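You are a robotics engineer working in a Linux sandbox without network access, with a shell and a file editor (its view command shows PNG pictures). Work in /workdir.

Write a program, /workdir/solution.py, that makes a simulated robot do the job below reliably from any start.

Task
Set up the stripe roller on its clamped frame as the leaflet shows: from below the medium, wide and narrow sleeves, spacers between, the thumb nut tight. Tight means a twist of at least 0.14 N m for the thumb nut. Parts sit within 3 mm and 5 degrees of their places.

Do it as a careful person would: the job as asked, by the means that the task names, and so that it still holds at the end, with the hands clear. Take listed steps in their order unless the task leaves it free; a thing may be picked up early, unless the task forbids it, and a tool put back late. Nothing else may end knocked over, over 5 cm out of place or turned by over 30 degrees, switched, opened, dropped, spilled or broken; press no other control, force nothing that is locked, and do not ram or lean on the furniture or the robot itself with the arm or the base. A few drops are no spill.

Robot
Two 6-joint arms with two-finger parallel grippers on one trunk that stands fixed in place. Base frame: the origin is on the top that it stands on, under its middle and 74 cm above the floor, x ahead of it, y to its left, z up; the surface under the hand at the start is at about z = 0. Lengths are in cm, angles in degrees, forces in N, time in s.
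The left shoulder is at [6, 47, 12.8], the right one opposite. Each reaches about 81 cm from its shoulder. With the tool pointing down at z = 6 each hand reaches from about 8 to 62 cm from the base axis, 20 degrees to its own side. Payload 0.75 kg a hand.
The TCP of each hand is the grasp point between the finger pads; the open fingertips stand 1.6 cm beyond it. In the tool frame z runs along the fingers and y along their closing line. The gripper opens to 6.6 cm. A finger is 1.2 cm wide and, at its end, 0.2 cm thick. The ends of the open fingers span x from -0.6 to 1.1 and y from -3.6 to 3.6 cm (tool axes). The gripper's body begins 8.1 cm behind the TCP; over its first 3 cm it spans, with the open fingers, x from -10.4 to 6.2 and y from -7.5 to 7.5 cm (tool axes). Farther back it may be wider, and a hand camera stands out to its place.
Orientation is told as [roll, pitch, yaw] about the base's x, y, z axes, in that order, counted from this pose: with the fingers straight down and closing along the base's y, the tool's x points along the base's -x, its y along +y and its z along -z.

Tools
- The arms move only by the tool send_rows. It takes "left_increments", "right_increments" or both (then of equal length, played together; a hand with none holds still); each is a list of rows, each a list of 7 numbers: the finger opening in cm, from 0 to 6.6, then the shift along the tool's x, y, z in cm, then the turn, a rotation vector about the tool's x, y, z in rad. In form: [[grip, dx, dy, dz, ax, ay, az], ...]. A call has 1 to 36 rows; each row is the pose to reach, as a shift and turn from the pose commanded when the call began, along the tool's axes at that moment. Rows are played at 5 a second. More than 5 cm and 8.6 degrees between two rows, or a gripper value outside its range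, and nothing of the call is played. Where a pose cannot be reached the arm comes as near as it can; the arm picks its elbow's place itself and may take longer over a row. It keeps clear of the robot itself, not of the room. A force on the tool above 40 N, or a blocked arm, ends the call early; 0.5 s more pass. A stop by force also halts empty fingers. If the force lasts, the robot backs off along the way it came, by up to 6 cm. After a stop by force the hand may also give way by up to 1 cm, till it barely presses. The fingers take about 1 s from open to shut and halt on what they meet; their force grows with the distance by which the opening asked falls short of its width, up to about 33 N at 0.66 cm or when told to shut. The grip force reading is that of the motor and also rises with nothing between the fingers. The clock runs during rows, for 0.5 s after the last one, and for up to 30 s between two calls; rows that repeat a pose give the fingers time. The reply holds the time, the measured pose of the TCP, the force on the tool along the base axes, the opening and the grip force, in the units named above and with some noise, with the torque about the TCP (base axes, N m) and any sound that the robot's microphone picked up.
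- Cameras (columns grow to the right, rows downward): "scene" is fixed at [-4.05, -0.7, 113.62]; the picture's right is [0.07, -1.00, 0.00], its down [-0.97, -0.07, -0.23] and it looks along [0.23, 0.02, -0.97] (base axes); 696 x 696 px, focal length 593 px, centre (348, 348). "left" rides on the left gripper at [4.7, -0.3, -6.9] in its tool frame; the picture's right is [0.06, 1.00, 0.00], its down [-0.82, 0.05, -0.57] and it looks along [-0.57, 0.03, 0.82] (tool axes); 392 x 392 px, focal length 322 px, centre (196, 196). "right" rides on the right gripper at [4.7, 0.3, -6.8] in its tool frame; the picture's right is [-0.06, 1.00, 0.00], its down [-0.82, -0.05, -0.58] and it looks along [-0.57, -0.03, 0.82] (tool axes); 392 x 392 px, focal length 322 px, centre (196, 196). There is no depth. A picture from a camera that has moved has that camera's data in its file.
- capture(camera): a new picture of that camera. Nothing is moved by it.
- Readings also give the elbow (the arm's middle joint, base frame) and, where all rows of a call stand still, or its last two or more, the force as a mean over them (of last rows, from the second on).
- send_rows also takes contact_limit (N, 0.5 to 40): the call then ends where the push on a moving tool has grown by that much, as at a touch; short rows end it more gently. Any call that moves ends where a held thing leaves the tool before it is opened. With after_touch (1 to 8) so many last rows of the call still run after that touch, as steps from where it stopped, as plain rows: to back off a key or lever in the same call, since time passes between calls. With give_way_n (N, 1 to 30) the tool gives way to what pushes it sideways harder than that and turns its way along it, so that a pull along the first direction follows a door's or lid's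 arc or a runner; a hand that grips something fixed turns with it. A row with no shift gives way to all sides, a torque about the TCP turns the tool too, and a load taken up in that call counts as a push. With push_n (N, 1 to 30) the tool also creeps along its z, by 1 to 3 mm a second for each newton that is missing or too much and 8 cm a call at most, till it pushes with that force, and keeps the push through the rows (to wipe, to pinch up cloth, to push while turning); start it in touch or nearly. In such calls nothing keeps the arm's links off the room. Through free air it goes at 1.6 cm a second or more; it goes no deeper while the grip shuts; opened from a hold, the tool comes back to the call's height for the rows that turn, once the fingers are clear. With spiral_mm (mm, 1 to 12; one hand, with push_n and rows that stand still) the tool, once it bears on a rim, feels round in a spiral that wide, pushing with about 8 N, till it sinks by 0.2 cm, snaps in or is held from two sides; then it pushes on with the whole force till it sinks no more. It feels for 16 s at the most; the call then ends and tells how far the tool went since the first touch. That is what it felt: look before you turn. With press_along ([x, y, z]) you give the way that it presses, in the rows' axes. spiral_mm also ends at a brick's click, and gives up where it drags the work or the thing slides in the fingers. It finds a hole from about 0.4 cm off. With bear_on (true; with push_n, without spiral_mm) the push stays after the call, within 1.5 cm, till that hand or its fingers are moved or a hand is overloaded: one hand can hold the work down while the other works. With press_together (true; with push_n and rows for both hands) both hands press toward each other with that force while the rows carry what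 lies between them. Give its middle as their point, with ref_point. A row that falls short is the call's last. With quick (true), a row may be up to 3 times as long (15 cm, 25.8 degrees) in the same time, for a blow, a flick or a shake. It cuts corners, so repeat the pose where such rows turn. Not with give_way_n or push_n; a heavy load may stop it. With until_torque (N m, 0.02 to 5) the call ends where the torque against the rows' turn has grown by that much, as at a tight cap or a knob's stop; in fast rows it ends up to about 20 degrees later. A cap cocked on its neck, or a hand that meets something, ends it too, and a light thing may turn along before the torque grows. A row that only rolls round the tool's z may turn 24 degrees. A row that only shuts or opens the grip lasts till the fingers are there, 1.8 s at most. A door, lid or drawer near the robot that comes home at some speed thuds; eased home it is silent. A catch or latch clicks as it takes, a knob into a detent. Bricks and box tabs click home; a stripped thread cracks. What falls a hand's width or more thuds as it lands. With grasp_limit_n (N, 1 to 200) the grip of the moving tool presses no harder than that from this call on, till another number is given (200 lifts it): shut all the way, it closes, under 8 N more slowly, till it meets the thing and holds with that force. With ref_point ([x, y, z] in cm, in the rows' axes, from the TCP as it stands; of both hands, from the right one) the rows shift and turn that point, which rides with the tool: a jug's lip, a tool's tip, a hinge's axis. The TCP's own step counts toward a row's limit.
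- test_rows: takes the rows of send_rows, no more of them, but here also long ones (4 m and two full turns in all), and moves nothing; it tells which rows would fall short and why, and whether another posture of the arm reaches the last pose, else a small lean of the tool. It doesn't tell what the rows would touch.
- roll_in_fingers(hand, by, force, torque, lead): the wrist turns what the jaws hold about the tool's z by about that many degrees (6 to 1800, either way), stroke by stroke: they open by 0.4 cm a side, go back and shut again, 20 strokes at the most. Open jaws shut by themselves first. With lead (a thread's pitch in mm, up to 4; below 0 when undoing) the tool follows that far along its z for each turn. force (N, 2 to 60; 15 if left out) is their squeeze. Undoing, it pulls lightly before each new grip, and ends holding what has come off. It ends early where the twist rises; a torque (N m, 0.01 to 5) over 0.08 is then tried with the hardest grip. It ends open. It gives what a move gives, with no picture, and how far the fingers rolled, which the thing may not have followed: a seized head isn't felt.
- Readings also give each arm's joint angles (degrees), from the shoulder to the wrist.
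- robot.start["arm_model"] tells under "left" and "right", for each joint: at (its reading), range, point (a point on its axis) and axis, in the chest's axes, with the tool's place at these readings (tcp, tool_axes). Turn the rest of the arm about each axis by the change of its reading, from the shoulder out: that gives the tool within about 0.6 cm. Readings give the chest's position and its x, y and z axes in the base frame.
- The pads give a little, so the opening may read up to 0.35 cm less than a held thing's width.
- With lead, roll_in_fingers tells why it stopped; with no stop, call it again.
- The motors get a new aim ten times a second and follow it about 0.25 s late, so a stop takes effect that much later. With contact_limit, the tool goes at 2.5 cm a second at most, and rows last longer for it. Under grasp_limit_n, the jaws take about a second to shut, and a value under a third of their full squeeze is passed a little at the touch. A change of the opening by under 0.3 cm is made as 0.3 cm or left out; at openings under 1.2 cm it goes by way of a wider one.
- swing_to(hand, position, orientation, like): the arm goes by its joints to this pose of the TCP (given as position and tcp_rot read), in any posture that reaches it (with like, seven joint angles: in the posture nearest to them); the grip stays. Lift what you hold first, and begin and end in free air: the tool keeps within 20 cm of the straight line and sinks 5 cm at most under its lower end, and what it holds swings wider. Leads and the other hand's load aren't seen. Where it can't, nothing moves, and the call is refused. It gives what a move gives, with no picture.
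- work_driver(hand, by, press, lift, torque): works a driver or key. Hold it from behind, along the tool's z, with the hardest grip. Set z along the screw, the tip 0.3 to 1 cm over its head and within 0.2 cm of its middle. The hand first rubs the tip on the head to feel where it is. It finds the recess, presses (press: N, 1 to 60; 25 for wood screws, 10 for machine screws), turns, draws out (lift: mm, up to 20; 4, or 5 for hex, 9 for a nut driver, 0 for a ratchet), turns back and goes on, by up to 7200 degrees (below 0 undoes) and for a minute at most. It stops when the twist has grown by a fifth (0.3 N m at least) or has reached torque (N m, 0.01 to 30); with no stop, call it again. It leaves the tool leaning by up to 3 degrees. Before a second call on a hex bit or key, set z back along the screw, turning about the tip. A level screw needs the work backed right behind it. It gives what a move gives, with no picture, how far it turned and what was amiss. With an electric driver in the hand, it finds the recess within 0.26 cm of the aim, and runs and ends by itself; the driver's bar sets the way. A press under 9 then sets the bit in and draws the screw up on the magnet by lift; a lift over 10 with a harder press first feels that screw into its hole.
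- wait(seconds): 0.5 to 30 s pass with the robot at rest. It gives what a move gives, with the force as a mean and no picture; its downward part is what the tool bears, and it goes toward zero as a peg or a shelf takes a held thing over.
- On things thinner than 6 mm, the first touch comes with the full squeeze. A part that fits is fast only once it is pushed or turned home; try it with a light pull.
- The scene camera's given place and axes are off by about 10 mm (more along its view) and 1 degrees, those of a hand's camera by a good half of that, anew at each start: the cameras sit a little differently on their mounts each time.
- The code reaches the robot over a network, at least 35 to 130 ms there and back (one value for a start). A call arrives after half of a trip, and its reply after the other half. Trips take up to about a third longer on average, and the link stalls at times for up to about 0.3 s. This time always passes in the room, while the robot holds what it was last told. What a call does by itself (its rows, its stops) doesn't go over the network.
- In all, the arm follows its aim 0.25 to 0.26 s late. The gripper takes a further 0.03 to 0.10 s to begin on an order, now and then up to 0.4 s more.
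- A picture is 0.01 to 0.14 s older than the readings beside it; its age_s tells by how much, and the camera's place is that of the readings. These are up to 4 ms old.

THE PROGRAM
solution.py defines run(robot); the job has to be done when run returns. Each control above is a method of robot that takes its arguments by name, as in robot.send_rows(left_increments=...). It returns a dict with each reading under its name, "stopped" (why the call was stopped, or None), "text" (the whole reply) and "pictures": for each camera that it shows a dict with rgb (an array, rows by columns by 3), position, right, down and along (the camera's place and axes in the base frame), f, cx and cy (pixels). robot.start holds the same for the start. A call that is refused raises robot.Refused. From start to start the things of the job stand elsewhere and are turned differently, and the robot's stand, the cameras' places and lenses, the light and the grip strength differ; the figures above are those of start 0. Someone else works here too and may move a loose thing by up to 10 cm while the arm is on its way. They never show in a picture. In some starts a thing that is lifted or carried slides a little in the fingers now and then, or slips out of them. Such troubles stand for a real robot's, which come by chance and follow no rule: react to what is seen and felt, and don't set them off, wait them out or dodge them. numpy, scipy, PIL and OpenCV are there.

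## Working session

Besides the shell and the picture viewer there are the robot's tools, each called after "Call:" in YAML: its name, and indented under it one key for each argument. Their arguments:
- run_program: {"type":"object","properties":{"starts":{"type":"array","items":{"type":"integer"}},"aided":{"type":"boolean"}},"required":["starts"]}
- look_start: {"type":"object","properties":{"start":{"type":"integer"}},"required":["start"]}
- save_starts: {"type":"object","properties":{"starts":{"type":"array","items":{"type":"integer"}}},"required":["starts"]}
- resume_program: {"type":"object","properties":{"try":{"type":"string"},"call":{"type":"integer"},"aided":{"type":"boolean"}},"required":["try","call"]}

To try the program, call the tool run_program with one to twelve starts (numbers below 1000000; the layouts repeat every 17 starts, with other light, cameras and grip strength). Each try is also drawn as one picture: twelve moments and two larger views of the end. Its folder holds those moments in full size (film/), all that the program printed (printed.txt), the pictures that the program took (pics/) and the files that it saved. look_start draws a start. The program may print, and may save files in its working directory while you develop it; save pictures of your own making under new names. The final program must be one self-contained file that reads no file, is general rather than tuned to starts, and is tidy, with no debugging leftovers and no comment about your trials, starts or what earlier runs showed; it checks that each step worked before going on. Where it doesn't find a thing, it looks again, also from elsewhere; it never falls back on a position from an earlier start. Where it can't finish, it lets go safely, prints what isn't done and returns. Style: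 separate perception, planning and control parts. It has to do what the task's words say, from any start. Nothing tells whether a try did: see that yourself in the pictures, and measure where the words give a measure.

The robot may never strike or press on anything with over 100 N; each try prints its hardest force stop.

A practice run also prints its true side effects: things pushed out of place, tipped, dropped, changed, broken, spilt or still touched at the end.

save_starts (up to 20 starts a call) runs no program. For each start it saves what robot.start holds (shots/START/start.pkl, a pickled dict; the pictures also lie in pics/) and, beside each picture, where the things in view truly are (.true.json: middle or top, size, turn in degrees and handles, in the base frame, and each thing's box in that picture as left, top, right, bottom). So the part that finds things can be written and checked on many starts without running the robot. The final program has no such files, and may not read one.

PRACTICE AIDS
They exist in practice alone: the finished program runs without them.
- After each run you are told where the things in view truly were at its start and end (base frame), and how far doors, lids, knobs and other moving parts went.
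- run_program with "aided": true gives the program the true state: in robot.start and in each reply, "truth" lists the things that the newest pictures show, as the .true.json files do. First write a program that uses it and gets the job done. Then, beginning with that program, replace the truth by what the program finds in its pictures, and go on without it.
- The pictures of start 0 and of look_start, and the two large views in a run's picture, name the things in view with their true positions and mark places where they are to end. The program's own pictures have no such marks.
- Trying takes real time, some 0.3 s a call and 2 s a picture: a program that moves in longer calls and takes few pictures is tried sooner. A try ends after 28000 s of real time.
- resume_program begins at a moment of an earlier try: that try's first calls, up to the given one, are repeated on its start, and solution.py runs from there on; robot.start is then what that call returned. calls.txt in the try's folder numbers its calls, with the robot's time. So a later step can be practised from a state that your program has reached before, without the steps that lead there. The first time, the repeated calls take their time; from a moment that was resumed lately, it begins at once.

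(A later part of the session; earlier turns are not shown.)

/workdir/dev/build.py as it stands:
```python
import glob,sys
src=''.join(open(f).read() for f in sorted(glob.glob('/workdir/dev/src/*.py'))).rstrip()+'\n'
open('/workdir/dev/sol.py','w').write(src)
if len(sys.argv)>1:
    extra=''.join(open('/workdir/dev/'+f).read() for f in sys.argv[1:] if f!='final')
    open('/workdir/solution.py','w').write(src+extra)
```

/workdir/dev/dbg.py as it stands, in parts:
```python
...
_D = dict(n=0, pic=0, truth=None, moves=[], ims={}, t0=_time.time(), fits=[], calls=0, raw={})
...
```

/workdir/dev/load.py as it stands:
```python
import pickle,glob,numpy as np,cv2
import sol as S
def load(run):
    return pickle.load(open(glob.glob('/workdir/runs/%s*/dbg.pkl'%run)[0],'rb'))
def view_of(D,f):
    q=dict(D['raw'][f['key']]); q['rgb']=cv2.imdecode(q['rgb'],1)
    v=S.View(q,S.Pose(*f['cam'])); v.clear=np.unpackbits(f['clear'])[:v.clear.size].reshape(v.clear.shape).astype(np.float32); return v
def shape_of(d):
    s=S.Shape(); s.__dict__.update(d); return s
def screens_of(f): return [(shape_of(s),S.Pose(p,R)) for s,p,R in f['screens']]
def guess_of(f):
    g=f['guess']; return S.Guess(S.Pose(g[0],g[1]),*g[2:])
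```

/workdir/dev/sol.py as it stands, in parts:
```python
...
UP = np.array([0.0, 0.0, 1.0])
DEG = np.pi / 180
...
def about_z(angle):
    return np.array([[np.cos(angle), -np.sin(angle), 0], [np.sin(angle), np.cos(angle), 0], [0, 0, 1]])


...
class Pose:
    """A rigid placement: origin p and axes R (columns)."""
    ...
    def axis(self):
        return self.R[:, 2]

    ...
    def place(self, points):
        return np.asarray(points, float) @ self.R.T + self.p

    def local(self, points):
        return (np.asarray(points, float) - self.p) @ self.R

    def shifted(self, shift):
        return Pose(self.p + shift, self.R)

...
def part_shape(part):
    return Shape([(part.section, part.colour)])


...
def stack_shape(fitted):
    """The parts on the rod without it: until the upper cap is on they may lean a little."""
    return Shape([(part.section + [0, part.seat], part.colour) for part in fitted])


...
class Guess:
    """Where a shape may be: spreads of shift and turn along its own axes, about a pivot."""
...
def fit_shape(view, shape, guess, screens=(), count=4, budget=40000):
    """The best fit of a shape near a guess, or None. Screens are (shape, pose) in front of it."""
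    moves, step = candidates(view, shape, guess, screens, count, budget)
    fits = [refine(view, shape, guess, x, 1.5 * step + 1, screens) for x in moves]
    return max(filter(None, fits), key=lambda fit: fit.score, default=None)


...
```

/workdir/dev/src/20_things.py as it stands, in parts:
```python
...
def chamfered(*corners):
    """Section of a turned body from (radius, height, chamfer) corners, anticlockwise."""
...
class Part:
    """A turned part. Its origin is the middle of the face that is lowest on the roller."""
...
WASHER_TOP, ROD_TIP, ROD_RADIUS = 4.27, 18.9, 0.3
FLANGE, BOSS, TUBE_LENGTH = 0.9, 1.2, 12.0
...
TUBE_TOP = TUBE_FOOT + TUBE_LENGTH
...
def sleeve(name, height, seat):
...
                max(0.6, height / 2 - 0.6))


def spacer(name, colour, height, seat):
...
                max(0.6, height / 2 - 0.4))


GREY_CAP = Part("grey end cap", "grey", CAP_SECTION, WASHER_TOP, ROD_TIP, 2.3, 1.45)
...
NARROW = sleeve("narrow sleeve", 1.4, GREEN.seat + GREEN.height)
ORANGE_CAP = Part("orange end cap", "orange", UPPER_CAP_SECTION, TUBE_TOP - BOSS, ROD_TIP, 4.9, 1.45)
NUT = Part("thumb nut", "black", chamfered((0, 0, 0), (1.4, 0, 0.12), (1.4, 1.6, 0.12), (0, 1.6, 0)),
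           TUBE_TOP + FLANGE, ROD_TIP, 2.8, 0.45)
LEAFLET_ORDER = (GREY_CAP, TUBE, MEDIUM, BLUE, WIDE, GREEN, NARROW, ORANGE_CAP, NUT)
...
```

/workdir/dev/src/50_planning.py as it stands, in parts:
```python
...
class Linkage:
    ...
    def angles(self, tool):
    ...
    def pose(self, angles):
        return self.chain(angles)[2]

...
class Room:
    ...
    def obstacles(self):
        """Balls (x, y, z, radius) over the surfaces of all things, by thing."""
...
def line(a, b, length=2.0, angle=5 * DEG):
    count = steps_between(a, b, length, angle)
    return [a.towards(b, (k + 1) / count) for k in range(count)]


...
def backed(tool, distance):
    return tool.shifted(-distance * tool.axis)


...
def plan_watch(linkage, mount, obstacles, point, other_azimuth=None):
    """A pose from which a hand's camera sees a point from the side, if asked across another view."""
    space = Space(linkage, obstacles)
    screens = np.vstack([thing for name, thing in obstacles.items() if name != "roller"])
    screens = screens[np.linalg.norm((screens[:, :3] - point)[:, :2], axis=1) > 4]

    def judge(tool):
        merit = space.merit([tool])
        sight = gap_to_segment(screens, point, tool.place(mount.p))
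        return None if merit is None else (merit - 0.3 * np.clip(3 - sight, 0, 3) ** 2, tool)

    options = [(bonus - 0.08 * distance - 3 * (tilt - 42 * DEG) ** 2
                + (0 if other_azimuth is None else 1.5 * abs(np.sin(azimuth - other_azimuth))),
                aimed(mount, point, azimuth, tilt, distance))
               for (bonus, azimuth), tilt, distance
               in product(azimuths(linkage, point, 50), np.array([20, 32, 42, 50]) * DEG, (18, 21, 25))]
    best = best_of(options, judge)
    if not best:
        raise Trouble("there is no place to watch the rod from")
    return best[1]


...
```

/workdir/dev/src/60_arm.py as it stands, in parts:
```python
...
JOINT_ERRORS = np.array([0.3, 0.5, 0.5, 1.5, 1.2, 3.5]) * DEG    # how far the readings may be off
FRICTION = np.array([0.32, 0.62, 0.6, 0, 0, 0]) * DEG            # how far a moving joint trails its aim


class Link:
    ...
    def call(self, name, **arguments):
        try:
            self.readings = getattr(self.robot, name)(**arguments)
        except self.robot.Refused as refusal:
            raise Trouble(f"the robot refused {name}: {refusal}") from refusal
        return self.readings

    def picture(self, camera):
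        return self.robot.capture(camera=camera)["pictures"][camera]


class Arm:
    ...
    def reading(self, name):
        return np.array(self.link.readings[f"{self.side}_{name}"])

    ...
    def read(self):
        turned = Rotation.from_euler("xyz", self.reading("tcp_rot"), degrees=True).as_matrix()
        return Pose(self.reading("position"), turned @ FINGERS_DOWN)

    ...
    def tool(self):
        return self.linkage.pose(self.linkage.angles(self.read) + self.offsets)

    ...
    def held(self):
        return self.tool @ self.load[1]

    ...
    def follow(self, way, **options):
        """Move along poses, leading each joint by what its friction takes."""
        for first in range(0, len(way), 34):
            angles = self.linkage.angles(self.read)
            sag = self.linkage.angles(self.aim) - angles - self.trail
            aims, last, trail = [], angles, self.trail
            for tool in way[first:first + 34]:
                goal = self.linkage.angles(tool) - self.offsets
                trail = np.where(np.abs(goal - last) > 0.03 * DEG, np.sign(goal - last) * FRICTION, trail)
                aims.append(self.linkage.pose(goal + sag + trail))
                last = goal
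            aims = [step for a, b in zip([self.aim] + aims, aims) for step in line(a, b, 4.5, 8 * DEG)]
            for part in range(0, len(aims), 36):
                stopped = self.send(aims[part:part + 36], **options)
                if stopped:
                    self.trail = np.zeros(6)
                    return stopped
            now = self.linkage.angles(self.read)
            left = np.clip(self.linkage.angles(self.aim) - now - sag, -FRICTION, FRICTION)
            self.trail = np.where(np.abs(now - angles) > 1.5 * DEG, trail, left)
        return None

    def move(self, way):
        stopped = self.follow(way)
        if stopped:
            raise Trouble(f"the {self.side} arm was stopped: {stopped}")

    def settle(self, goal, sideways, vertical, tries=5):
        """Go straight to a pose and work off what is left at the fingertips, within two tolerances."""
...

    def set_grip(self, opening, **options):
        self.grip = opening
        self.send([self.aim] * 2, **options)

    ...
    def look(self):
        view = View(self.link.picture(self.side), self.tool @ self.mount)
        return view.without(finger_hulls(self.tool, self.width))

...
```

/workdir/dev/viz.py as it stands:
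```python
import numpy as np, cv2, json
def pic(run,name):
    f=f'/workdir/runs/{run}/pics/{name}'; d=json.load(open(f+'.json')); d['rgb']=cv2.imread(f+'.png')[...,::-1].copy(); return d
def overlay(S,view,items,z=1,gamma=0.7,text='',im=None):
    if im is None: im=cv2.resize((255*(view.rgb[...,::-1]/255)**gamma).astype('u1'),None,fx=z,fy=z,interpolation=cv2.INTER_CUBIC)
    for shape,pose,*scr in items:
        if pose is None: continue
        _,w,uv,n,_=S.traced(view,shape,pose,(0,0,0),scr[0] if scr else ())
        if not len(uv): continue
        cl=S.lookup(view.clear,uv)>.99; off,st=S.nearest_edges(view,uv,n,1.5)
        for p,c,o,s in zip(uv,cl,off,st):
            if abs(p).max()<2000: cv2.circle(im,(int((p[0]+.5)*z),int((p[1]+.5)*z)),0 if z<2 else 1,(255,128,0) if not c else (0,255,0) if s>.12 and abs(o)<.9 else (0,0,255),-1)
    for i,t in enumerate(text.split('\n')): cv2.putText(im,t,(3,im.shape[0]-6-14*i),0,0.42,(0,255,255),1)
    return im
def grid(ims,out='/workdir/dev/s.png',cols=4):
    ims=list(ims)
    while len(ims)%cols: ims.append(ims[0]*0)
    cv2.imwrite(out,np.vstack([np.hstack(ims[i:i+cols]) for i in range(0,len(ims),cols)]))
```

View /workdir/dev/s.png

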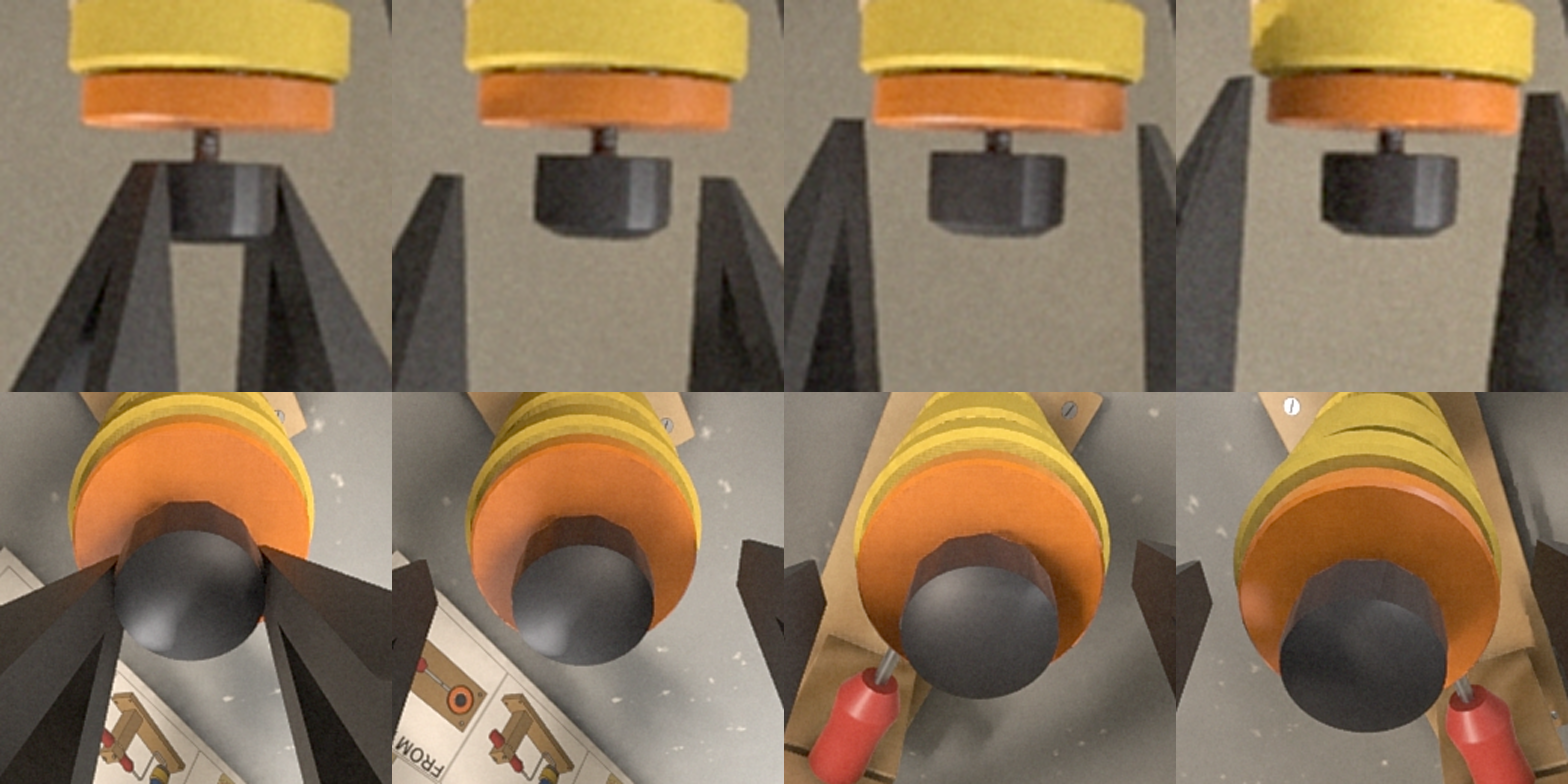

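```bash
cd /workdir/dev; python3 - <<'E'
from load import *
import pickle
np.set_printoptions(precision=2,suppress=True,linewidth=200)
st=pickle.load(open('/workdir/shots/0/start.pkl','rb')); print(st['arm_model']['right']['range'])
M=[m for r in ('011','009','010') for m in load(r)['moves']]
for side in('left','right'):
    ms=[m for m in M if m['side']==side and m['n']>=4]
    L=np.array([m['a1']-m['q1'] for m in ms])/S.DEG; T=np.array([m['t1'] for m in ms])/S.DEG
    print(side,len(ms)); print(' lead pct',np.percentile(L,[1,10,50,90,99],axis=0),sep='\n'); print(' sag pct',np.percentile(L-T,[1,10,50,90,99],axis=0),sep='\n')
E
```

```text
[[-175.0, 175.0], [-104.0, 70.0], [0.0, 0.0], [2.0, 178.0], [-175.0, 175.0], [-105.0, 126.0], [-175.0, 175.0]]
left 57
 lead pct
[[-0.48 -0.7  -1.33 -2.75 -1.06 -0.75]
 [-0.3  -0.56 -1.15 -1.77 -0.65 -0.47]
 [ 0.16 -0.04 -0.79 -1.12 -0.14  0.49]
 [ 0.5   1.14  0.41  0.09  0.29  1.32]
 [ 0.65  1.74  0.65  0.45  0.44  1.99]]
 sag pct
[[-0.38 -0.26 -0.73 -2.75 -1.06 -0.75]
 [-0.22  0.04 -0.57 -1.77 -0.65 -0.47]
 [ 0.09  0.46 -0.34 -1.12 -0.14  0.49]
 [ 0.44  0.84 -0.05  0.09  0.29  1.32]
 [ 0.74  1.12  0.17  0.45  0.44  1.99]]
right 84
 lead pct
[[-0.86 -0.89 -1.26 -1.43 -0.74 -0.83]
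 [-0.37 -0.47 -0.97 -0.61 -0.55 -0.6 ]
 [ 0.09 -0.16 -0.18  0.4  -0.12 -0.17]
 [ 0.35  1.19  0.6   0.75  0.24  0.37]
 [ 0.58  1.67  0.9   1.1   0.35  0.97]]
 sag pct
[[-0.64 -0.57 -0.88 -1.43 -0.74 -0.83]
 [-0.37 -0.07 -0.59 -0.61 -0.55 -0.6 ]
 [-0.09  0.32 -0.17  0.4  -0.12 -0.17]
 [ 0.35  0.76  0.25  0.75  0.24  0.37]
 [ 0.79  1.05  0.61  1.1   0.35  0.97]]
```

```bash
cd /workdir/dev; python3 - <<'E'
p='src/20_things.py'; s=open(p).read()
s=s.replace("max(0.6, height / 2 - 0.6)","max(0.7, height / 2 - 0.6)").replace("max(0.6, height / 2 - 0.4)","max(0.7, height / 2 - 0.4)")
s=s.replace("ROD_TIP, 2.3, 1.45","ROD_TIP, 2.3, 1.55").replace("ROD_TIP, 4.9, 1.45","ROD_TIP, 4.9, 1.5")
s=s.replace('''NUT = Part("thumb nut", "black", chamfered((0, 0, 0), (1.4, 0, 0.12), (1.4, 1.6, 0.12), (0, 1.6, 0)),
           TUBE_TOP + FLANGE, ROD_TIP, 2.8, 0.45)''','''NUT = Part("thumb nut", "black", chamfered((0, 0, 0), (1.37, 0, 0), (1.37, 1.6, 0.08), (0, 1.6, 0)),
           TUBE_TOP + FLANGE, ROD_TIP, 2.7, 0.7)''')
open(p,'w').write(s)

p='src/60_arm.py'; s=open(p).read()
s=s.replace('''# how far a moving joint trails its aim
''','''# how far a moving joint trails its aim
SAG = np.array([[-0.7, -0.4, -0.9, -3, -1.2, -2], [0.7, 1.2, 0.5, 3, 1.2, 2]]) * DEG   # and a free one, besides
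''')
s=s.replace("sag = self.linkage.angles(self.aim) - angles - self.trail","sag = np.clip(self.linkage.angles(self.aim) - angles - self.trail, *SAG)")
s=s.replace('''    def set_grip(self''','''    def spin(self, to, step=23 * DEG, **options):
        """Turn the last joint alone to an angle. Tells why the call was stopped, if it was."""
        by = to - self.linkage.angles(self.aim)[5]
        turns = np.linspace(0, by, int(abs(by) / step) + 2)[1:]
        rows = [[self.grip, 0.0, 0.0, 0.0, 0.0, 0.0, float(angle)] for angle in turns]
        stopped = self.link.call("send_rows", **{f"{self.side}_increments": rows}, **options)["stopped"]
        self.aim = self.read if stopped else self.aim @ Pose(R=about_z(by))
        return stopped

    def set_grip(self''')
open(p,'w').write(s)

p='src/50_planning.py'; s=open(p).read()
s=s.replace('''for name, thing in obstacles.items() if name != "roller"])''','''for name, thing in obstacles.items() if name not in ("roller", "other")])''')
open(p,'w').write(s)
E
cat > resume.py <<'E'
STATE='/workdir/runs/013_start0/state/419.pkl'
def go(job):
    arm=job.arms['right']; w=job.arms['left']
    def tq(): return arm.reading('ft_torque')[2]
    def nut(tag):
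        job.link.picture('right'); T=_D['truth']; T = T['things'] if isinstance(T, dict) else T
        print('  ',tag, [(t['centre'],t['yaw'],t['tilt'],{k:v for k,v in t.items() if k not in('name','centre','size','yaw','tilt','box')}) for t in T if 'nut' in t['name']], arm.read.p, arm.width, 'spin %.0f'%(arm.linkage.angles(arm.read)[5]/DEG), arm.reading('force'), arm.reading('ft_torque'))
    arm.grip=0.0; arm.aim=arm.read.shifted(np.array([-.58,-.35,.93])); w.aim=w.read
    w.move(line(w.tool,backed(w.tool,6)))
    nut('start'); top=arm.tool
    arm.move(line(arm.tool,top.shifted(-0.3*UP)))
    nut('pressed')
    arm.spin(-165*DEG,15*DEG); nut('back')
    print(arm.spin(165*DEG,15*DEG,until_torque=0.1)); nut('forth')
    here=arm.tool
    arm.move(line(here,here.shifted(0.9*UP),0.3)); nut('pulled')
    arm.move(line(arm.tool,here,0.3))
    home=Pose(arm.held.p+(0.7-0.53)*UP-1.6*arm.tool.axis)
    for k in range(9):
        arm.set_grip(4.2); arm.spin(-165*DEG)
        arm.settle(Pose(home.p,arm.tool.R),0.2,0.2,2)
        f=fit_shape(arm.look(),part_shape(NUT),Guess(Pose(arm.tool.place([0,0,2.1])),0.4,2*DEG)); print('   nut in tool',arm.tool.local(f.pose.p),f.support)
        arm.set_grip(0.0)
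        st=arm.spin(165*DEG,15*DEG,until_torque=0.08); nut('stroke %d %s'%(k,st))
        if st: break
    for k in range(14):
        a=arm.linkage.angles(arm.aim)[5]
        if a>160*DEG:
            arm.set_grip(4.2); arm.spin(0.0); arm.set_grip(0.0); a=0
        r=job.link.call('send_rows',right_increments=[[0,0,0,0,0,0,3*DEG]]*4); arm.aim=arm.aim@Pose(R=about_z(3*DEG))
        nut('step aim %.0f'%(a/DEG+3))
        if 'crack' in r['text'] or 'sound' in r['text']: print(r['text'][:300])
    print(r['text'])
E
python3 build.py dbg.py
```

```text
(no output)
```

Call:
resume_program:
  try: "013_start0"
  call: 440
  aided: true

```text
start 0: the program ran to its end; ended at 677 s after 30 calls; force stops 2, the hardest at 45 N; side effects: sr nut is still touched; picture: runs/015_start0/film.png
truly, at the start (base frame, cm): grey end cap middle [40.5, -6.0, 1.1], turned -124.0 degrees; orange end cap middle [39.2, -27.5, 1.1], turned -131.0 degrees; core tube middle [14.9, -20.5, 6.0], turned -80.0 degrees; medium roller sleeve middle [21.6, 13.5, 1.3], turned -122.0 degrees; blue spacer middle [22.4, -22.5, 1.2], turned 130.0 degrees; wide roller sleeve middle [33.5, 20.6, 2.1], turned 56.0 degrees; green spacer middle [19.4, -30.0, 0.7], turned -73.0 degrees; narrow roller sleeve middle [30.0, 32.1, 0.7], turned -69.0 degrees; thumb nut middle [35.5, 10.9, 0.8], turned 143.0 degrees; leaflet middle [51.8, 21.4, 13.3], turned -85.0 degrees; red tester pot middle [22.5, 70.0, 1.5], turned -85.0 degrees; right window middle [76.2, 55.3, 53.7], turned to 0.0 degrees (shut 0.0, open 40.0)
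truly, at the end (base frame, cm): grey end cap middle [30.5, -2.0, 5.3], turned -157.0 degrees; orange end cap middle [30.5, -2.0, 17.0], turned -140.0 degrees; medium roller sleeve middle [30.5, -2.0, 6.4], turned -157.0 degrees; blue spacer middle [30.4, -2.1, 8.8], turned -175.0 degrees; wide roller sleeve middle [30.4, -2.1, 12.1], turned 65.0 degrees; green spacer middle [30.5, -2.0, 14.9], turned -104.0 degrees; narrow roller sleeve middle [30.5, -2.0, 16.3], turned -131.0 degrees; thumb nut middle [30.5, -2.0, 19.4], turned -130.0 degrees; leaflet middle [51.8, 21.4, 13.3], turned -85.0 degrees
truly, parts that move: right window turns from 0 (shut) to 40 (open) degrees: 0 at the start, 0 to 0 on the way, 0 at the end
36 -0.48 -0.08] F [22.1 30.3  4.4] w 4.32
     mv[434] r n2 settle err [1.12 0.46 0.39] [ 2.2 -1.3 -0.8] lead [0. 0. 0.] F [20.7 28.4  1.8] w 4.32
     fit 435_right go s0.60 c0.00 v0.86 d [-0.18  1.1  -0.1 ] tilt [ 3.73 -0.5 ] 0.1s
   nut in tool [ 0.58 -0.94  2.29] 0.6038461420690467
   [436] send_rows stopped=stopped in row 1 (right hand): the force on the tool passed its limit at 45 N (the readings are from after the stop); the commanded pose is now the measured one | 
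   grip[436] right 0.0 -> 4.0 0.1
   stroke 0 None [([30.5, -2.0, 19.4], 148.0, 0, {'foot_top_z': [18.6, 20.2]})] [33.14 -1.62 19.96] 0.0 spin 165 [-1.  -2.4  0.5] [-0.01 -0.01  0.02]
   grip[439] right 4.2 -> 4.12 0.0
     mv[441] r n2 settle err [1.24 0.42 0.6 ] [ 2.3 -1.6 -1.4] lead [-2.05 -0.48 -0.35] F [17.3 23.2  4.2] w 4.32
     mv[442] r n2 settle err [1.26 0.39 0.61] [ 2.3 -1.7 -1.4] lead [0. 0. 0.] F [19.5 26.4  3.9] w 4.28
     fit 443_right go s0.59 c0.00 v0.83 d [-0.53  0.9  -0.14] tilt [ 3.63 -0.78] 0.1s
   nut in tool [ 0.22 -1.01  2.31] 0.5942388364230442
   [444] send_rows stopped=stopped in row 1 (right hand): the force on the tool passed its limit at 45 N (the readings are from after the stop); the commanded pose is now the measured one | 
   grip[444] right 0.0 -> 3.68 0.2
   stroke 1 None [([30.5, -2.0, 19.4], -62.0, 0, {'foot_top_z': [18.6, 20.2]})] [33.19 -1.41 20.24] 0.0 spin 165 [0.3 1.2 0.5] [-0.04 -0.01 -0.01]
   grip[447] right 4.2 -> 4.08 0.1
   [449] send_rows stopped=stopped in row 7 (right hand): the arm was blocked (hand on something outside); the commanded pose is now the measured one | 
     mv[449] r n7 settle err [-5.63  3.29  0.95] [ 1.8 -0.7  7.9] lead [0. 0. 0.] F [0.  1.3 2.4] w 4.16
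CRASH Traceback (most recent call last):
  File "solution.py", line 1833, in _
    try: old(robot)
         ~~~^^^^^^^
  File "solution.py", line 1749, in <lambda>
    new = lambda *a, **k: f(old, *a, **k)
                          ~^^^^^^^^^^^^^^
  File "solution.py", line 1830, in _
    g['go'](job)
    ~~~~~~~^^^^^
  File "<string>", line 21, in go
  File "solution.py", line 1313, in settle
    self.move(line(self.tool, aim, 1.0))
    ~~~~~~~~~^^^^^^^^^^^^^^^^^^^^^^^^^^^
  File "solution.py", line 1307, in move
    raise Trouble(f"the {self.side} arm was stopped: {stopped}")
<run_path>.Trouble: the right arm was stopped: stopped in row 7 (right hand): the arm was blocked (hand on something outside); the commanded pose is now the measured one

END calls 449 real 28
```

```bash
cd /workdir/dev; head -24 ../runs/015_start0/printed.txt | cut -c1-230
```

```text
     mv[420] l n4 go err [-0.48  0.    0.02] [ 0.2 -0.4 -0.4] lead [ 0.01  0.4  -0.01] F [ 0.9 -1.2  0.4] w 3.96
   start [([30.5, -2.0, 19.5], 91.0, 0, {'foot_top_z': [18.7, 20.3]})] [30.31 -0.97 20.37] 2.64 spin 1 [ 4.4  5.9 -0.4] [-0.01 -0.15 -0.1 ]
     mv[422] r n1 go err [-0.01  0.    0.3 ] [ 0.2 -0.1  0. ] lead [-0.67 -0.55  0.14] F [ 5.6 10.9  6.1] w 2.64
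   pressed [([30.5, -2.0, 19.5], 91.0, 0, {'foot_top_z': [18.7, 20.3]})] [30.3  -0.97 20.37] 2.64 spin 1 [ 5.6 10.9  6.1] [-0.12 -0.03 -0.15]
   [424] send_rows stopped=stopped in row 9 (right hand): the held thing left the tool; the commanded pose is now the measured one | 
   back [([30.5, -2.0, 19.5], 39.0, 0, {'foot_top_z': [18.7, 20.3]})] [32.13 -2.29 20.18] 0.0 spin -117 [1.8 2.8 1.1] [-0.05  0.01 -0.03]
None
   forth [([30.5, -2.0, 19.5], 78.0, 0, {'foot_top_z': [18.7, 20.3]})] [32.3  -2.51 20.2 ] 0.0 spin 165 [1.1 1.9 0.6] [-0.01  0.03  0.04]
     mv[428] r n3 go err [ 0.05  0.26 -0.13] [ 0.2 -0.1 -0. ] lead [ 0.01  0.34 -0.2 ] F [-2.6 -4.2 -1.3] w 0.00
   pulled [([30.5, -2.0, 19.5], 78.0, 0, {'foot_top_z': [18.7, 20.3]})] [32.35 -2.25 20.97] 0.0 spin 165 [-2.6 -4.2 -1.3] [0.01 0.01 0.04]
     mv[430] r n3 go err [-0.08  0.05 -0.53] [-0.6  0.4  0. ] lead [-0.13 -0.07  0.4 ] F [2.3 3.5 1.6] w 0.00
   grip[431] right 4.2 -> 4.12 0.1
     mv[433] r n2 settle err [1.13 0.48 0.38] [ 1.8 -1.2 -0.3] lead [-2.36 -0.48 -0.08] F [22.1 30.3  4.4] w 4.32
     mv[434] r n2 settle err [1.12 0.46 0.39] [ 2.2 -1.3 -0.8] lead [0. 0. 0.] F [20.7 28.4  1.8] w 4.32
     fit 435_right go s0.60 c0.00 v0.86 d [-0.18  1.1  -0.1 ] tilt [ 3.73 -0.5 ] 0.1s
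   nut in tool [ 0.58 -0.94  2.29] 0.6038461420690467
   [436] send_rows stopped=stopped in row 1 (right hand): the force on the tool passed its limit at 45 N (the readings are from after the stop); the commanded pose is now the measured one | 
   grip[436] right 0.0 -> 4.0 0.1
   stroke 0 None [([30.5, -2.0, 19.4], 148.0, 0, {'foot_top_z': [18.6, 20.2]})] [33.14 -1.62 19.96] 0.0 spin 165 [-1.  -2.4  0.5] [-0.01 -0.01  0.02]
   grip[439] right 4.2 -> 4.12 0.0
     mv[441] r n2 settle err [1.24 0.42 0.6 ] [ 2.3 -1.6 -1.4] lead [-2.05 -0.48 -0.35] F [17.3 23.2  4.2] w 4.32
     mv[442] r n2 settle err [1.26 0.39 0.61] [ 2.3 -1.7 -1.4] lead [0. 0. 0.] F [19.5 26.4  3.9] w 4.28
     fit 443_right go s0.59 c0.00 v0.83 d [-0.53  0.9  -0.14] tilt [ 3.63 -0.78] 0.1s
   nut in tool [ 0.22 -1.01  2.31] 0.5942388364230442
```

```bash
cd /workdir/dev; cat > resume.py <<'E'
STATE='/workdir/runs/013_start0/state/419.pkl'
def restore(job,run,call):
    M=_pickle.load(open(run+'/dbg.pkl','rb'))['moves']
    for side,arm in job.arms.items():
        m=[m for m in M if m['side']==side and m['call']<=call]
        if m: arm.aim=arm.linkage.pose(m[-1]['a1']); arm.trail=m[-1]['t1']
def go(job, restore=restore):
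    restore(job,'/workdir/runs/013_start0',440)
    arm=job.arms['right']; w=job.arms['left']
    w.move(line(w.tool,backed(w.tool,6)))
    arm.grip=0.0; print(arm.aim.p-arm.read.p)
    arm.set_grip(6.0)
    arm.move(line(arm.tool,arm.tool.shifted(0.6*UP),0.3))
    for a in (0,-80,-165,-80,0,80,165,80,0):
        arm.spin(a*DEG)
        v=arm.look()
        f=fit_shape(v,part_shape(NUT),Guess(Pose(arm.tool.place([0,0,2.4])),0.5,2*DEG))
        g=fit_shape(v,stack_shape(job.room.fitted),Guess(f.pose.shifted(-18.7*UP),0.3,2*DEG,pivot=18*UP),[(part_shape(NUT),f.pose)])
        print('spin',a,'nut in tool',arm.tool.local(f.pose.p),'stack',arm.tool.local(g.pose.place(18.7*UP)),'axis',arm.tool.R.T@g.pose.axis/DEG,'world',f.pose.p,'read',arm.read.p,arm.read.axis[:2]/DEG,arm.reading('force'),arm.reading('ft_torque'))
E
python3 build.py dbg.py
```

```text
(no output)
```

Call:
resume_program:
  try: "013_start0"
  call: 440
  aided: true

```text
start 0: the program ran to its end; ended at 650 s after 21 calls; force stops 0; side effects: none; picture: runs/016_start0/film.png
truly, at the start (base frame, cm): grey end cap middle [40.5, -6.0, 1.1], turned -124.0 degrees; orange end cap middle [39.2, -27.5, 1.1], turned -131.0 degrees; core tube middle [14.9, -20.5, 6.0], turned -80.0 degrees; medium roller sleeve middle [21.6, 13.5, 1.3], turned -122.0 degrees; blue spacer middle [22.4, -22.5, 1.2], turned 130.0 degrees; wide roller sleeve middle [33.5, 20.6, 2.1], turned 56.0 degrees; green spacer middle [19.4, -30.0, 0.7], turned -73.0 degrees; narrow roller sleeve middle [30.0, 32.1, 0.7], turned -69.0 degrees; thumb nut middle [35.5, 10.9, 0.8], turned 143.0 degrees; leaflet middle [51.8, 21.4, 13.3], turned -85.0 degrees; red tester pot middle [22.5, 70.0, 1.5], turned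 -85.0 degrees; right window middle [76.2, 55.3, 53.7], turned to 0.0 degrees (shut 0.0, open 40.0)
truly, at the end (base frame, cm): grey end cap middle [30.5, -2.0, 5.3], turned -157.0 degrees; orange end cap middle [30.5, -2.0, 17.0], turned -131.0 degrees; medium roller sleeve middle [30.5, -2.0, 6.4], turned -157.0 degrees; blue spacer middle [30.4, -2.1, 8.8], turned -175.0 degrees; wide roller sleeve middle [30.4, -2.1, 12.1], turned 66.0 degrees; green spacer middle [30.5, -2.0, 14.9], turned -104.0 degrees; narrow roller sleeve middle [30.5, -2.0, 16.3], turned -131.0 degrees; thumb nut middle [30.5, -2.0, 19.5], turned 91.0 degrees; leaflet middle [51.8, 21.4, 13.3], turned -85.0 degrees
truly, parts that move: right window turns from 0 (shut) to 40 (open) degrees: 0 at the start, 0 to 0 on the way, 0 at the end
0.61 -0.45] tilt [-0.47  0.04] 0.1s
     fit 428_right go s0.70 c0.63 v1.00 d [0.3  0.18 0.58] tilt [-0.2  -0.03] 0.3s
spin -165 nut in tool [-0.6   0.26  2.82] stack [-0.34  0.23  2.25] axis [  1.69  -1.24 -57.26] world [29.79 -2.25 18.81] read [30.21 -0.9  21.19] [0.29 3.75] [-0.5  0.  -0.3] [-0.03  0.01  0.02]
     fit 430_right go s0.79 c0.84 v1.00 d [-0.12 -0.42 -0.51] tilt [-0.44 -0.87] 0.1s
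     fit 430_right go s0.72 c0.52 v0.95 d [0.3  0.12 0.57] tilt [-0.74 -0.4 ] 0.3s
spin -80 nut in tool [0.15 0.43 2.89] stack [0.36 0.45 2.32] axis [ -1.42  -1.16 -57.27] world [29.79 -2.05 18.79] read [30.13 -0.89 21.24] [0.12 3.8 ] [-0.9 -2.9 -1.3] [-0.02  0.02  0.03]
     fit 432_right go s0.75 c0.80 v1.00 d [ 0.12 -0.31 -0.65] tilt [-0.86 -1.24] 0.1s
     fit 432_right go s0.63 c0.63 v0.99 d [0.12 0.16 0.58] tilt [-1.49 -1.49] 0.3s
spin 0 nut in tool [ 0.25 -0.25  3.04] stack [ 0.52 -0.2   2.45] axis [  0.06   1.27 -57.28] world [30.02 -2.05 18.74] read [30.12 -0.99 21.32] [0.19 3.62] [-2.2 -4.7 -2.8] [0.   0.01 0.02]
     fit 434_right go s0.77 c0.92 v1.00 d [ 0.1  -0.69 -0.41] tilt [-1.26  0.23] 0.1s
     fit 434_right go s0.71 c0.65 v1.00 d [0.13 0.04 0.59] tilt [-0.34 -0.07] 0.3s
spin 80 nut in tool [-0.28 -0.66  2.78] stack [ 0.01 -0.59  2.2 ] axis [  0.52   2.13 -57.25] world [30.06 -2.25 18.83] read [30.17 -0.82 21.18] [0.28 3.89] [2.1 3.  1.4] [-0.01  0.01  0.01]
     fit 436_right go s0.82 c0.98 v1.00 d [-0.05 -0.72 -0.56] tilt [-0.91  0.43] 0.1s
     fit 436_right go s0.73 c0.65 v1.00 d [0.31 0.14 0.63] tilt [-0.57 -0.33] 0.3s
spin 165 nut in tool [-0.73  0.08  2.94] stack [-0.44  0.05  2.32] axis [  1.6   -0.56 -57.27] world [29.82 -2.37 18.74] read [30.09 -0.91 21.24] [0.17 3.64] [-0.7 -1.2 -1.1] [ 0.01 -0.02  0.02]
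     fit 438_right go s0.77 c0.91 v1.00 d [ 0.14 -0.65 -0.6 ] tilt [-1.06  0.37] 0.1s
     fit 438_right go s0.73 c0.65 v1.00 d [0.08 0.   0.59] tilt [-0.36  0.03] 0.3s
spin 80 nut in tool [-0.32 -0.61  2.98] stack [-0.04 -0.55  2.39] axis [  0.63   2.13 -57.25] world [30.04 -2.24 18.8 ] read [30.12 -0.84 21.34] [0.25 3.82] [-1.  -1.7 -0.7] [ 0.01 -0.02 -0.02]
     fit 440_right go s0.77 c0.80 v1.00 d [ 0.1  -0.48 -0.6 ] tilt [-0.76 -1.15] 0.1s
     fit 440_right go s0.70 c0.58 v0.91 d [0.1  0.15 0.56] tilt [-0.23 -0.63] 0.3s
spin 0 nut in tool [ 0.41 -0.31  2.98] stack [ 0.65 -0.28  2.41] axis [ -1.48   0.66 -57.27] world [29.98 -2.05 18.8 ] read [30.1  -0.83 21.34] [0.17 3.88] [0.4 0.  1. ] [-0.04 -0.03 -0.02]
END calls 440 real 14
```

```bash
cd /workdir; ls; wc -l dev/src/*; ls runs
```

```text
dev
pics
runs
shots
solution.py
start0
  104 dev/src/10_geometry.py
  115 dev/src/20_things.py
  403 dev/src/30_vision.py
  142 dev/src/40_survey.py
  433 dev/src/50_planning.py
  184 dev/src/60_arm.py
  354 dev/src/70_job.py
 1735 total
002_start1
003_start0
004_start0
005_start0
006_start0
007_start0
008_start0
009_start0
010_start0
011_start0
012_start0
013_start0
014_start0
015_start0
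016_start0
```

```bash
cd /workdir/dev; cat src/00* 2>/dev/null; cat src/10_geometry* src/20_things* 
```

```text
"""Set up the stripe roller on its clamped frame.

The scene camera finds the parts. One hand picks each of them, guided by its own
camera, and threads it on while the other hand's camera watches from the side.
Lengths are in cm and angles in radians, unless a name says otherwise.
"""
from dataclasses import dataclass, field, replace
from functools import cached_property, lru_cache
from itertools import product

import cv2
import numpy as np
from scipy.optimize import linear_sum_assignment
from scipy.spatial.transform import Rotation

# ======================================================================== geometry

UP = np.array([0.0, 0.0, 1.0])
DEG = np.pi / 180
FINGERS_DOWN = np.diag([-1.0, 1.0, -1.0])


def unit(v):
    return v / np.maximum(np.linalg.norm(v, axis=-1, keepdims=True), 1e-12)


def turn(rotvec):
    return Rotation.from_rotvec(rotvec).as_matrix()


def turn_vector(matrix):
    return Rotation.from_matrix(matrix).as_rotvec()


def turn_onto(a, b):
    """The smallest rotation that takes direction a to direction b."""
    normal = np.cross(a, b)
    return turn(unit(normal) * np.arctan2(np.linalg.norm(normal), a @ b))


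def angle_between(a, b):
    return float(np.arctan2(np.linalg.norm(np.cross(a, b)), a @ b))


def about_y(angle):
    return np.array([[np.cos(angle), 0, np.sin(angle)], [0, 1, 0], [-np.sin(angle), 0, np.cos(angle)]])


def about_z(angle):
    return np.array([[np.cos(angle), -np.sin(angle), 0], [np.sin(angle), np.cos(angle), 0], [0, 0, 1]])


def heading(azimuth):
    return np.array([np.cos(azimuth), np.sin(azimuth), 0.0])


def tool_axes(azimuth, tilt):
    """Fingers leaning from straight down towards the azimuth, closing level."""
    return about_z(azimuth) @ about_y(-tilt) @ FINGERS_DOWN


def box_corners(low, high):
    return np.array(list(product(*zip(low, high))), float)


class Pose:
    """A rigid placement: origin p and axes R (columns)."""

    def __init__(self, p=(0, 0, 0), R=None):
        self.p = np.array(p, float)
        self.R = np.eye(3) if R is None else R

    @property
    def axis(self):
        return self.R[:, 2]

    def __matmul__(self, other):
        return Pose(self.place(other.p), self.R @ other.R)

    def inverse(self):
        return Pose(-self.p @ self.R, self.R.T)

    def place(self, points):
        return np.asarray(points, float) @ self.R.T + self.p

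    def local(self, points):
        return (np.asarray(points, float) - self.p) @ self.R

    def shifted(self, shift):
        return Pose(self.p + shift, self.R)

    def turned(self, rotation, centre):
        return Pose(centre + rotation @ (self.p - centre), rotation @ self.R)

    def towards(self, other, share):
        spin = turn(share * turn_vector(other.R @ self.R.T))
        return Pose(self.p + share * (other.p - self.p), spin @ self.R)


def upright(pose, height=0.0):
    """The pose set upright by a turn about the point at some height on its axis."""
    return pose.turned(turn_onto(pose.axis, UP), pose.place(height * UP))


# ======================================================================== the things

def chamfered(*corners):
    """Section of a turned body from (radius, height, chamfer) corners, anticlockwise."""
    points = np.array(corners, float)
    section = []
    for i, (r, h, cut) in enumerate(points):
        here = np.array([r, h])
        ends = (points[i - 1, :2], points[(i + 1) % len(points), :2])
        section += [here + cut * unit(end - here) for end in ends] if cut else [here]
    return np.array(section)


def ring(bore, radius, height, inner_cut, outer_cut):
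    return chamfered((bore, 0, inner_cut), (radius, 0, outer_cut),
                     (radius, height, outer_cut), (bore, height, inner_cut))


@dataclass(frozen=True, eq=False)
class Part:
    """A turned part. Its origin is the middle of the face that is lowest on the roller."""
    name: str
    colour: str
    section: np.ndarray
    seat: float            # height of its origin on the finished roller
    entry: float           # height at which it meets what it has to fit
    grip_width: float
    grip_height: float     # height of the fingertips' middle over its origin

    @property
    def radius(self):
        return self.section[:, 0].max()

    @property
    def height(self):
        return self.section[:, 1].max()

    @property
    def opening(self):
        return min(OPEN, self.grip_width + 2.2)

    @property
    def release(self):
        return min(OPEN, self.grip_width + 1.2)


WASHER_TOP, ROD_TIP, ROD_RADIUS = 4.27, 18.9, 0.3
FLANGE, BOSS, TUBE_LENGTH = 0.9, 1.2, 12.0
TUBE_FOOT = WASHER_TOP + FLANGE
TUBE_TOP = TUBE_FOOT + TUBE_LENGTH

CAP_SECTION = chamfered((0.34, 0, 0.13), (2.45, 0, 0.1), (2.45, FLANGE, 0.1), (1.15, FLANGE, 0),
                        (1.15, FLANGE + BOSS, 0.2), (0.34, FLANGE + BOSS, 0.13))
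UPPER_CAP_SECTION = (CAP_SECTION * [1, -1] + [0, FLANGE + BOSS])[::-1]


def sleeve(name, height, seat):
    return Part(name, "yellow", ring(1.55, 2.75, height, 0.14, 0.17), seat, TUBE_TOP, 5.5,
                max(0.7, height / 2 - 0.6))


def spacer(name, colour, height, seat):
    return Part(name, colour, ring(1.55, 2.05, height, 0.14, 0.08), seat, TUBE_TOP, 4.1,
                max(0.7, height / 2 - 0.4))


GREY_CAP = Part("grey end cap", "grey", CAP_SECTION, WASHER_TOP, ROD_TIP, 2.3, 1.55)
TUBE = Part("core tube", "white", ring(1.18, 1.5, TUBE_LENGTH, 0.11, 0.08),
            TUBE_FOOT, TUBE_FOOT + BOSS, 3.0, 8.6)
MEDIUM = sleeve("medium sleeve", 2.5, TUBE_FOOT)
BLUE = spacer("blue spacer", "blue", 2.4, MEDIUM.seat + MEDIUM.height)
WIDE = sleeve("wide sleeve", 4.2, BLUE.seat + BLUE.height)
GREEN = spacer("green spacer", "green", 1.4, WIDE.seat + WIDE.height)
NARROW = sleeve("narrow sleeve", 1.4, GREEN.seat + GREEN.height)
ORANGE_CAP = Part("orange end cap", "orange", UPPER_CAP_SECTION, TUBE_TOP - BOSS, ROD_TIP, 4.9, 1.5)
NUT = Part("thumb nut", "black", chamfered((0, 0, 0), (1.37, 0, 0), (1.37, 1.6, 0.08), (0, 1.6, 0)),
           TUBE_TOP + FLANGE, ROD_TIP, 2.7, 0.7)
LEAFLET_ORDER = (GREY_CAP, TUBE, MEDIUM, BLUE, WIDE, GREEN, NARROW, ORANGE_CAP, NUT)
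SLEEVES = (MEDIUM, WIDE, NARROW)

# The frame: origin on the table under the rod, handle along -y. Boxes are (low, high).
ROD_SECTION = chamfered((0, WASHER_TOP, 0), (ROD_RADIUS, WASHER_TOP, 0),
                        (ROD_RADIUS, ROD_TIP, 0.07), (0, ROD_TIP, 0))
WASHER_SECTION = ring(0, 0.9, 0.15, 0, 0) + [0, WASHER_TOP - 0.15]
BOARD = ((-4.5, -22.0, 0.0), (4.5, 4.0, 1.6))
POST = ((-3.0, -18.0, 1.6), (3.0, -14.5, 13.3))
HANDLE = ((-1.4, -21.4, 9.75), (1.4, -8.8, 12.55))
WIRES = (((-0.3, -5.3, 2.0), (0.3, -4.7, 11.45)), ((-0.3, -9.0, 10.85), (0.3, -4.7, 11.45)),
         ((-0.3, -5.0, 2.0), (0.3, 0.3, 2.9)))

# The leaflet is a tent: origin at the middle of its front foot, x towards its back.
LEAFLET_HALF_WIDTH, LEAFLET_DEPTH, LEAFLET_RIDGE = 21.0, 19.3, (14.5, 26.5)

# The robot: cylinders are (radius, low, high). The arms keep within ROOM in x and y.
TRUNK_FOOT, ARM_FOOT, LINK_RADIUS = (5.2, 0, 3), ((10.8, 0, 2), (7.0, 2, 17)), 4.0
ROOM = np.array([[-30.0, -62.5], [63.0, 75.0]])

# The hand, in tool axes.
OPEN = 6.6
FINGERTIP = np.array([0.34, 0.0, 1.6])
HAND_BOXES = (((-2.5, -7.5, -11.3), (3.5, 7.5, -8.1)),        # rail
              ((3.5, -1.2, -11.3), (6.2, 1.2, -7.5)),         # camera
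              ((-10.4, -2.3, -14.5), (-3.0, 2.3, -10.0)),     # block on the far side
              ((-2.8, -2.8, -23.0), (2.8, 2.8, -11.3)))       # wrist


def finger_slice(side, width, back):
    """Near-inner, far-inner, far-outer and near-outer corner of a finger, `back` behind its tip."""
    near, far = 0.84 + 0.19 * back, -0.16 - 0.367 * back
    inner = width / 2 + 0.1 * back
    outer = width / 2 + 0.134 + min(0.47 * back, 2.0 + 0.04 * back)
    return np.array([[x, side * y, FINGERTIP[2] - back]
                     for x, y in ((near, inner), (far, inner), (far, outer), (near, outer))])
```

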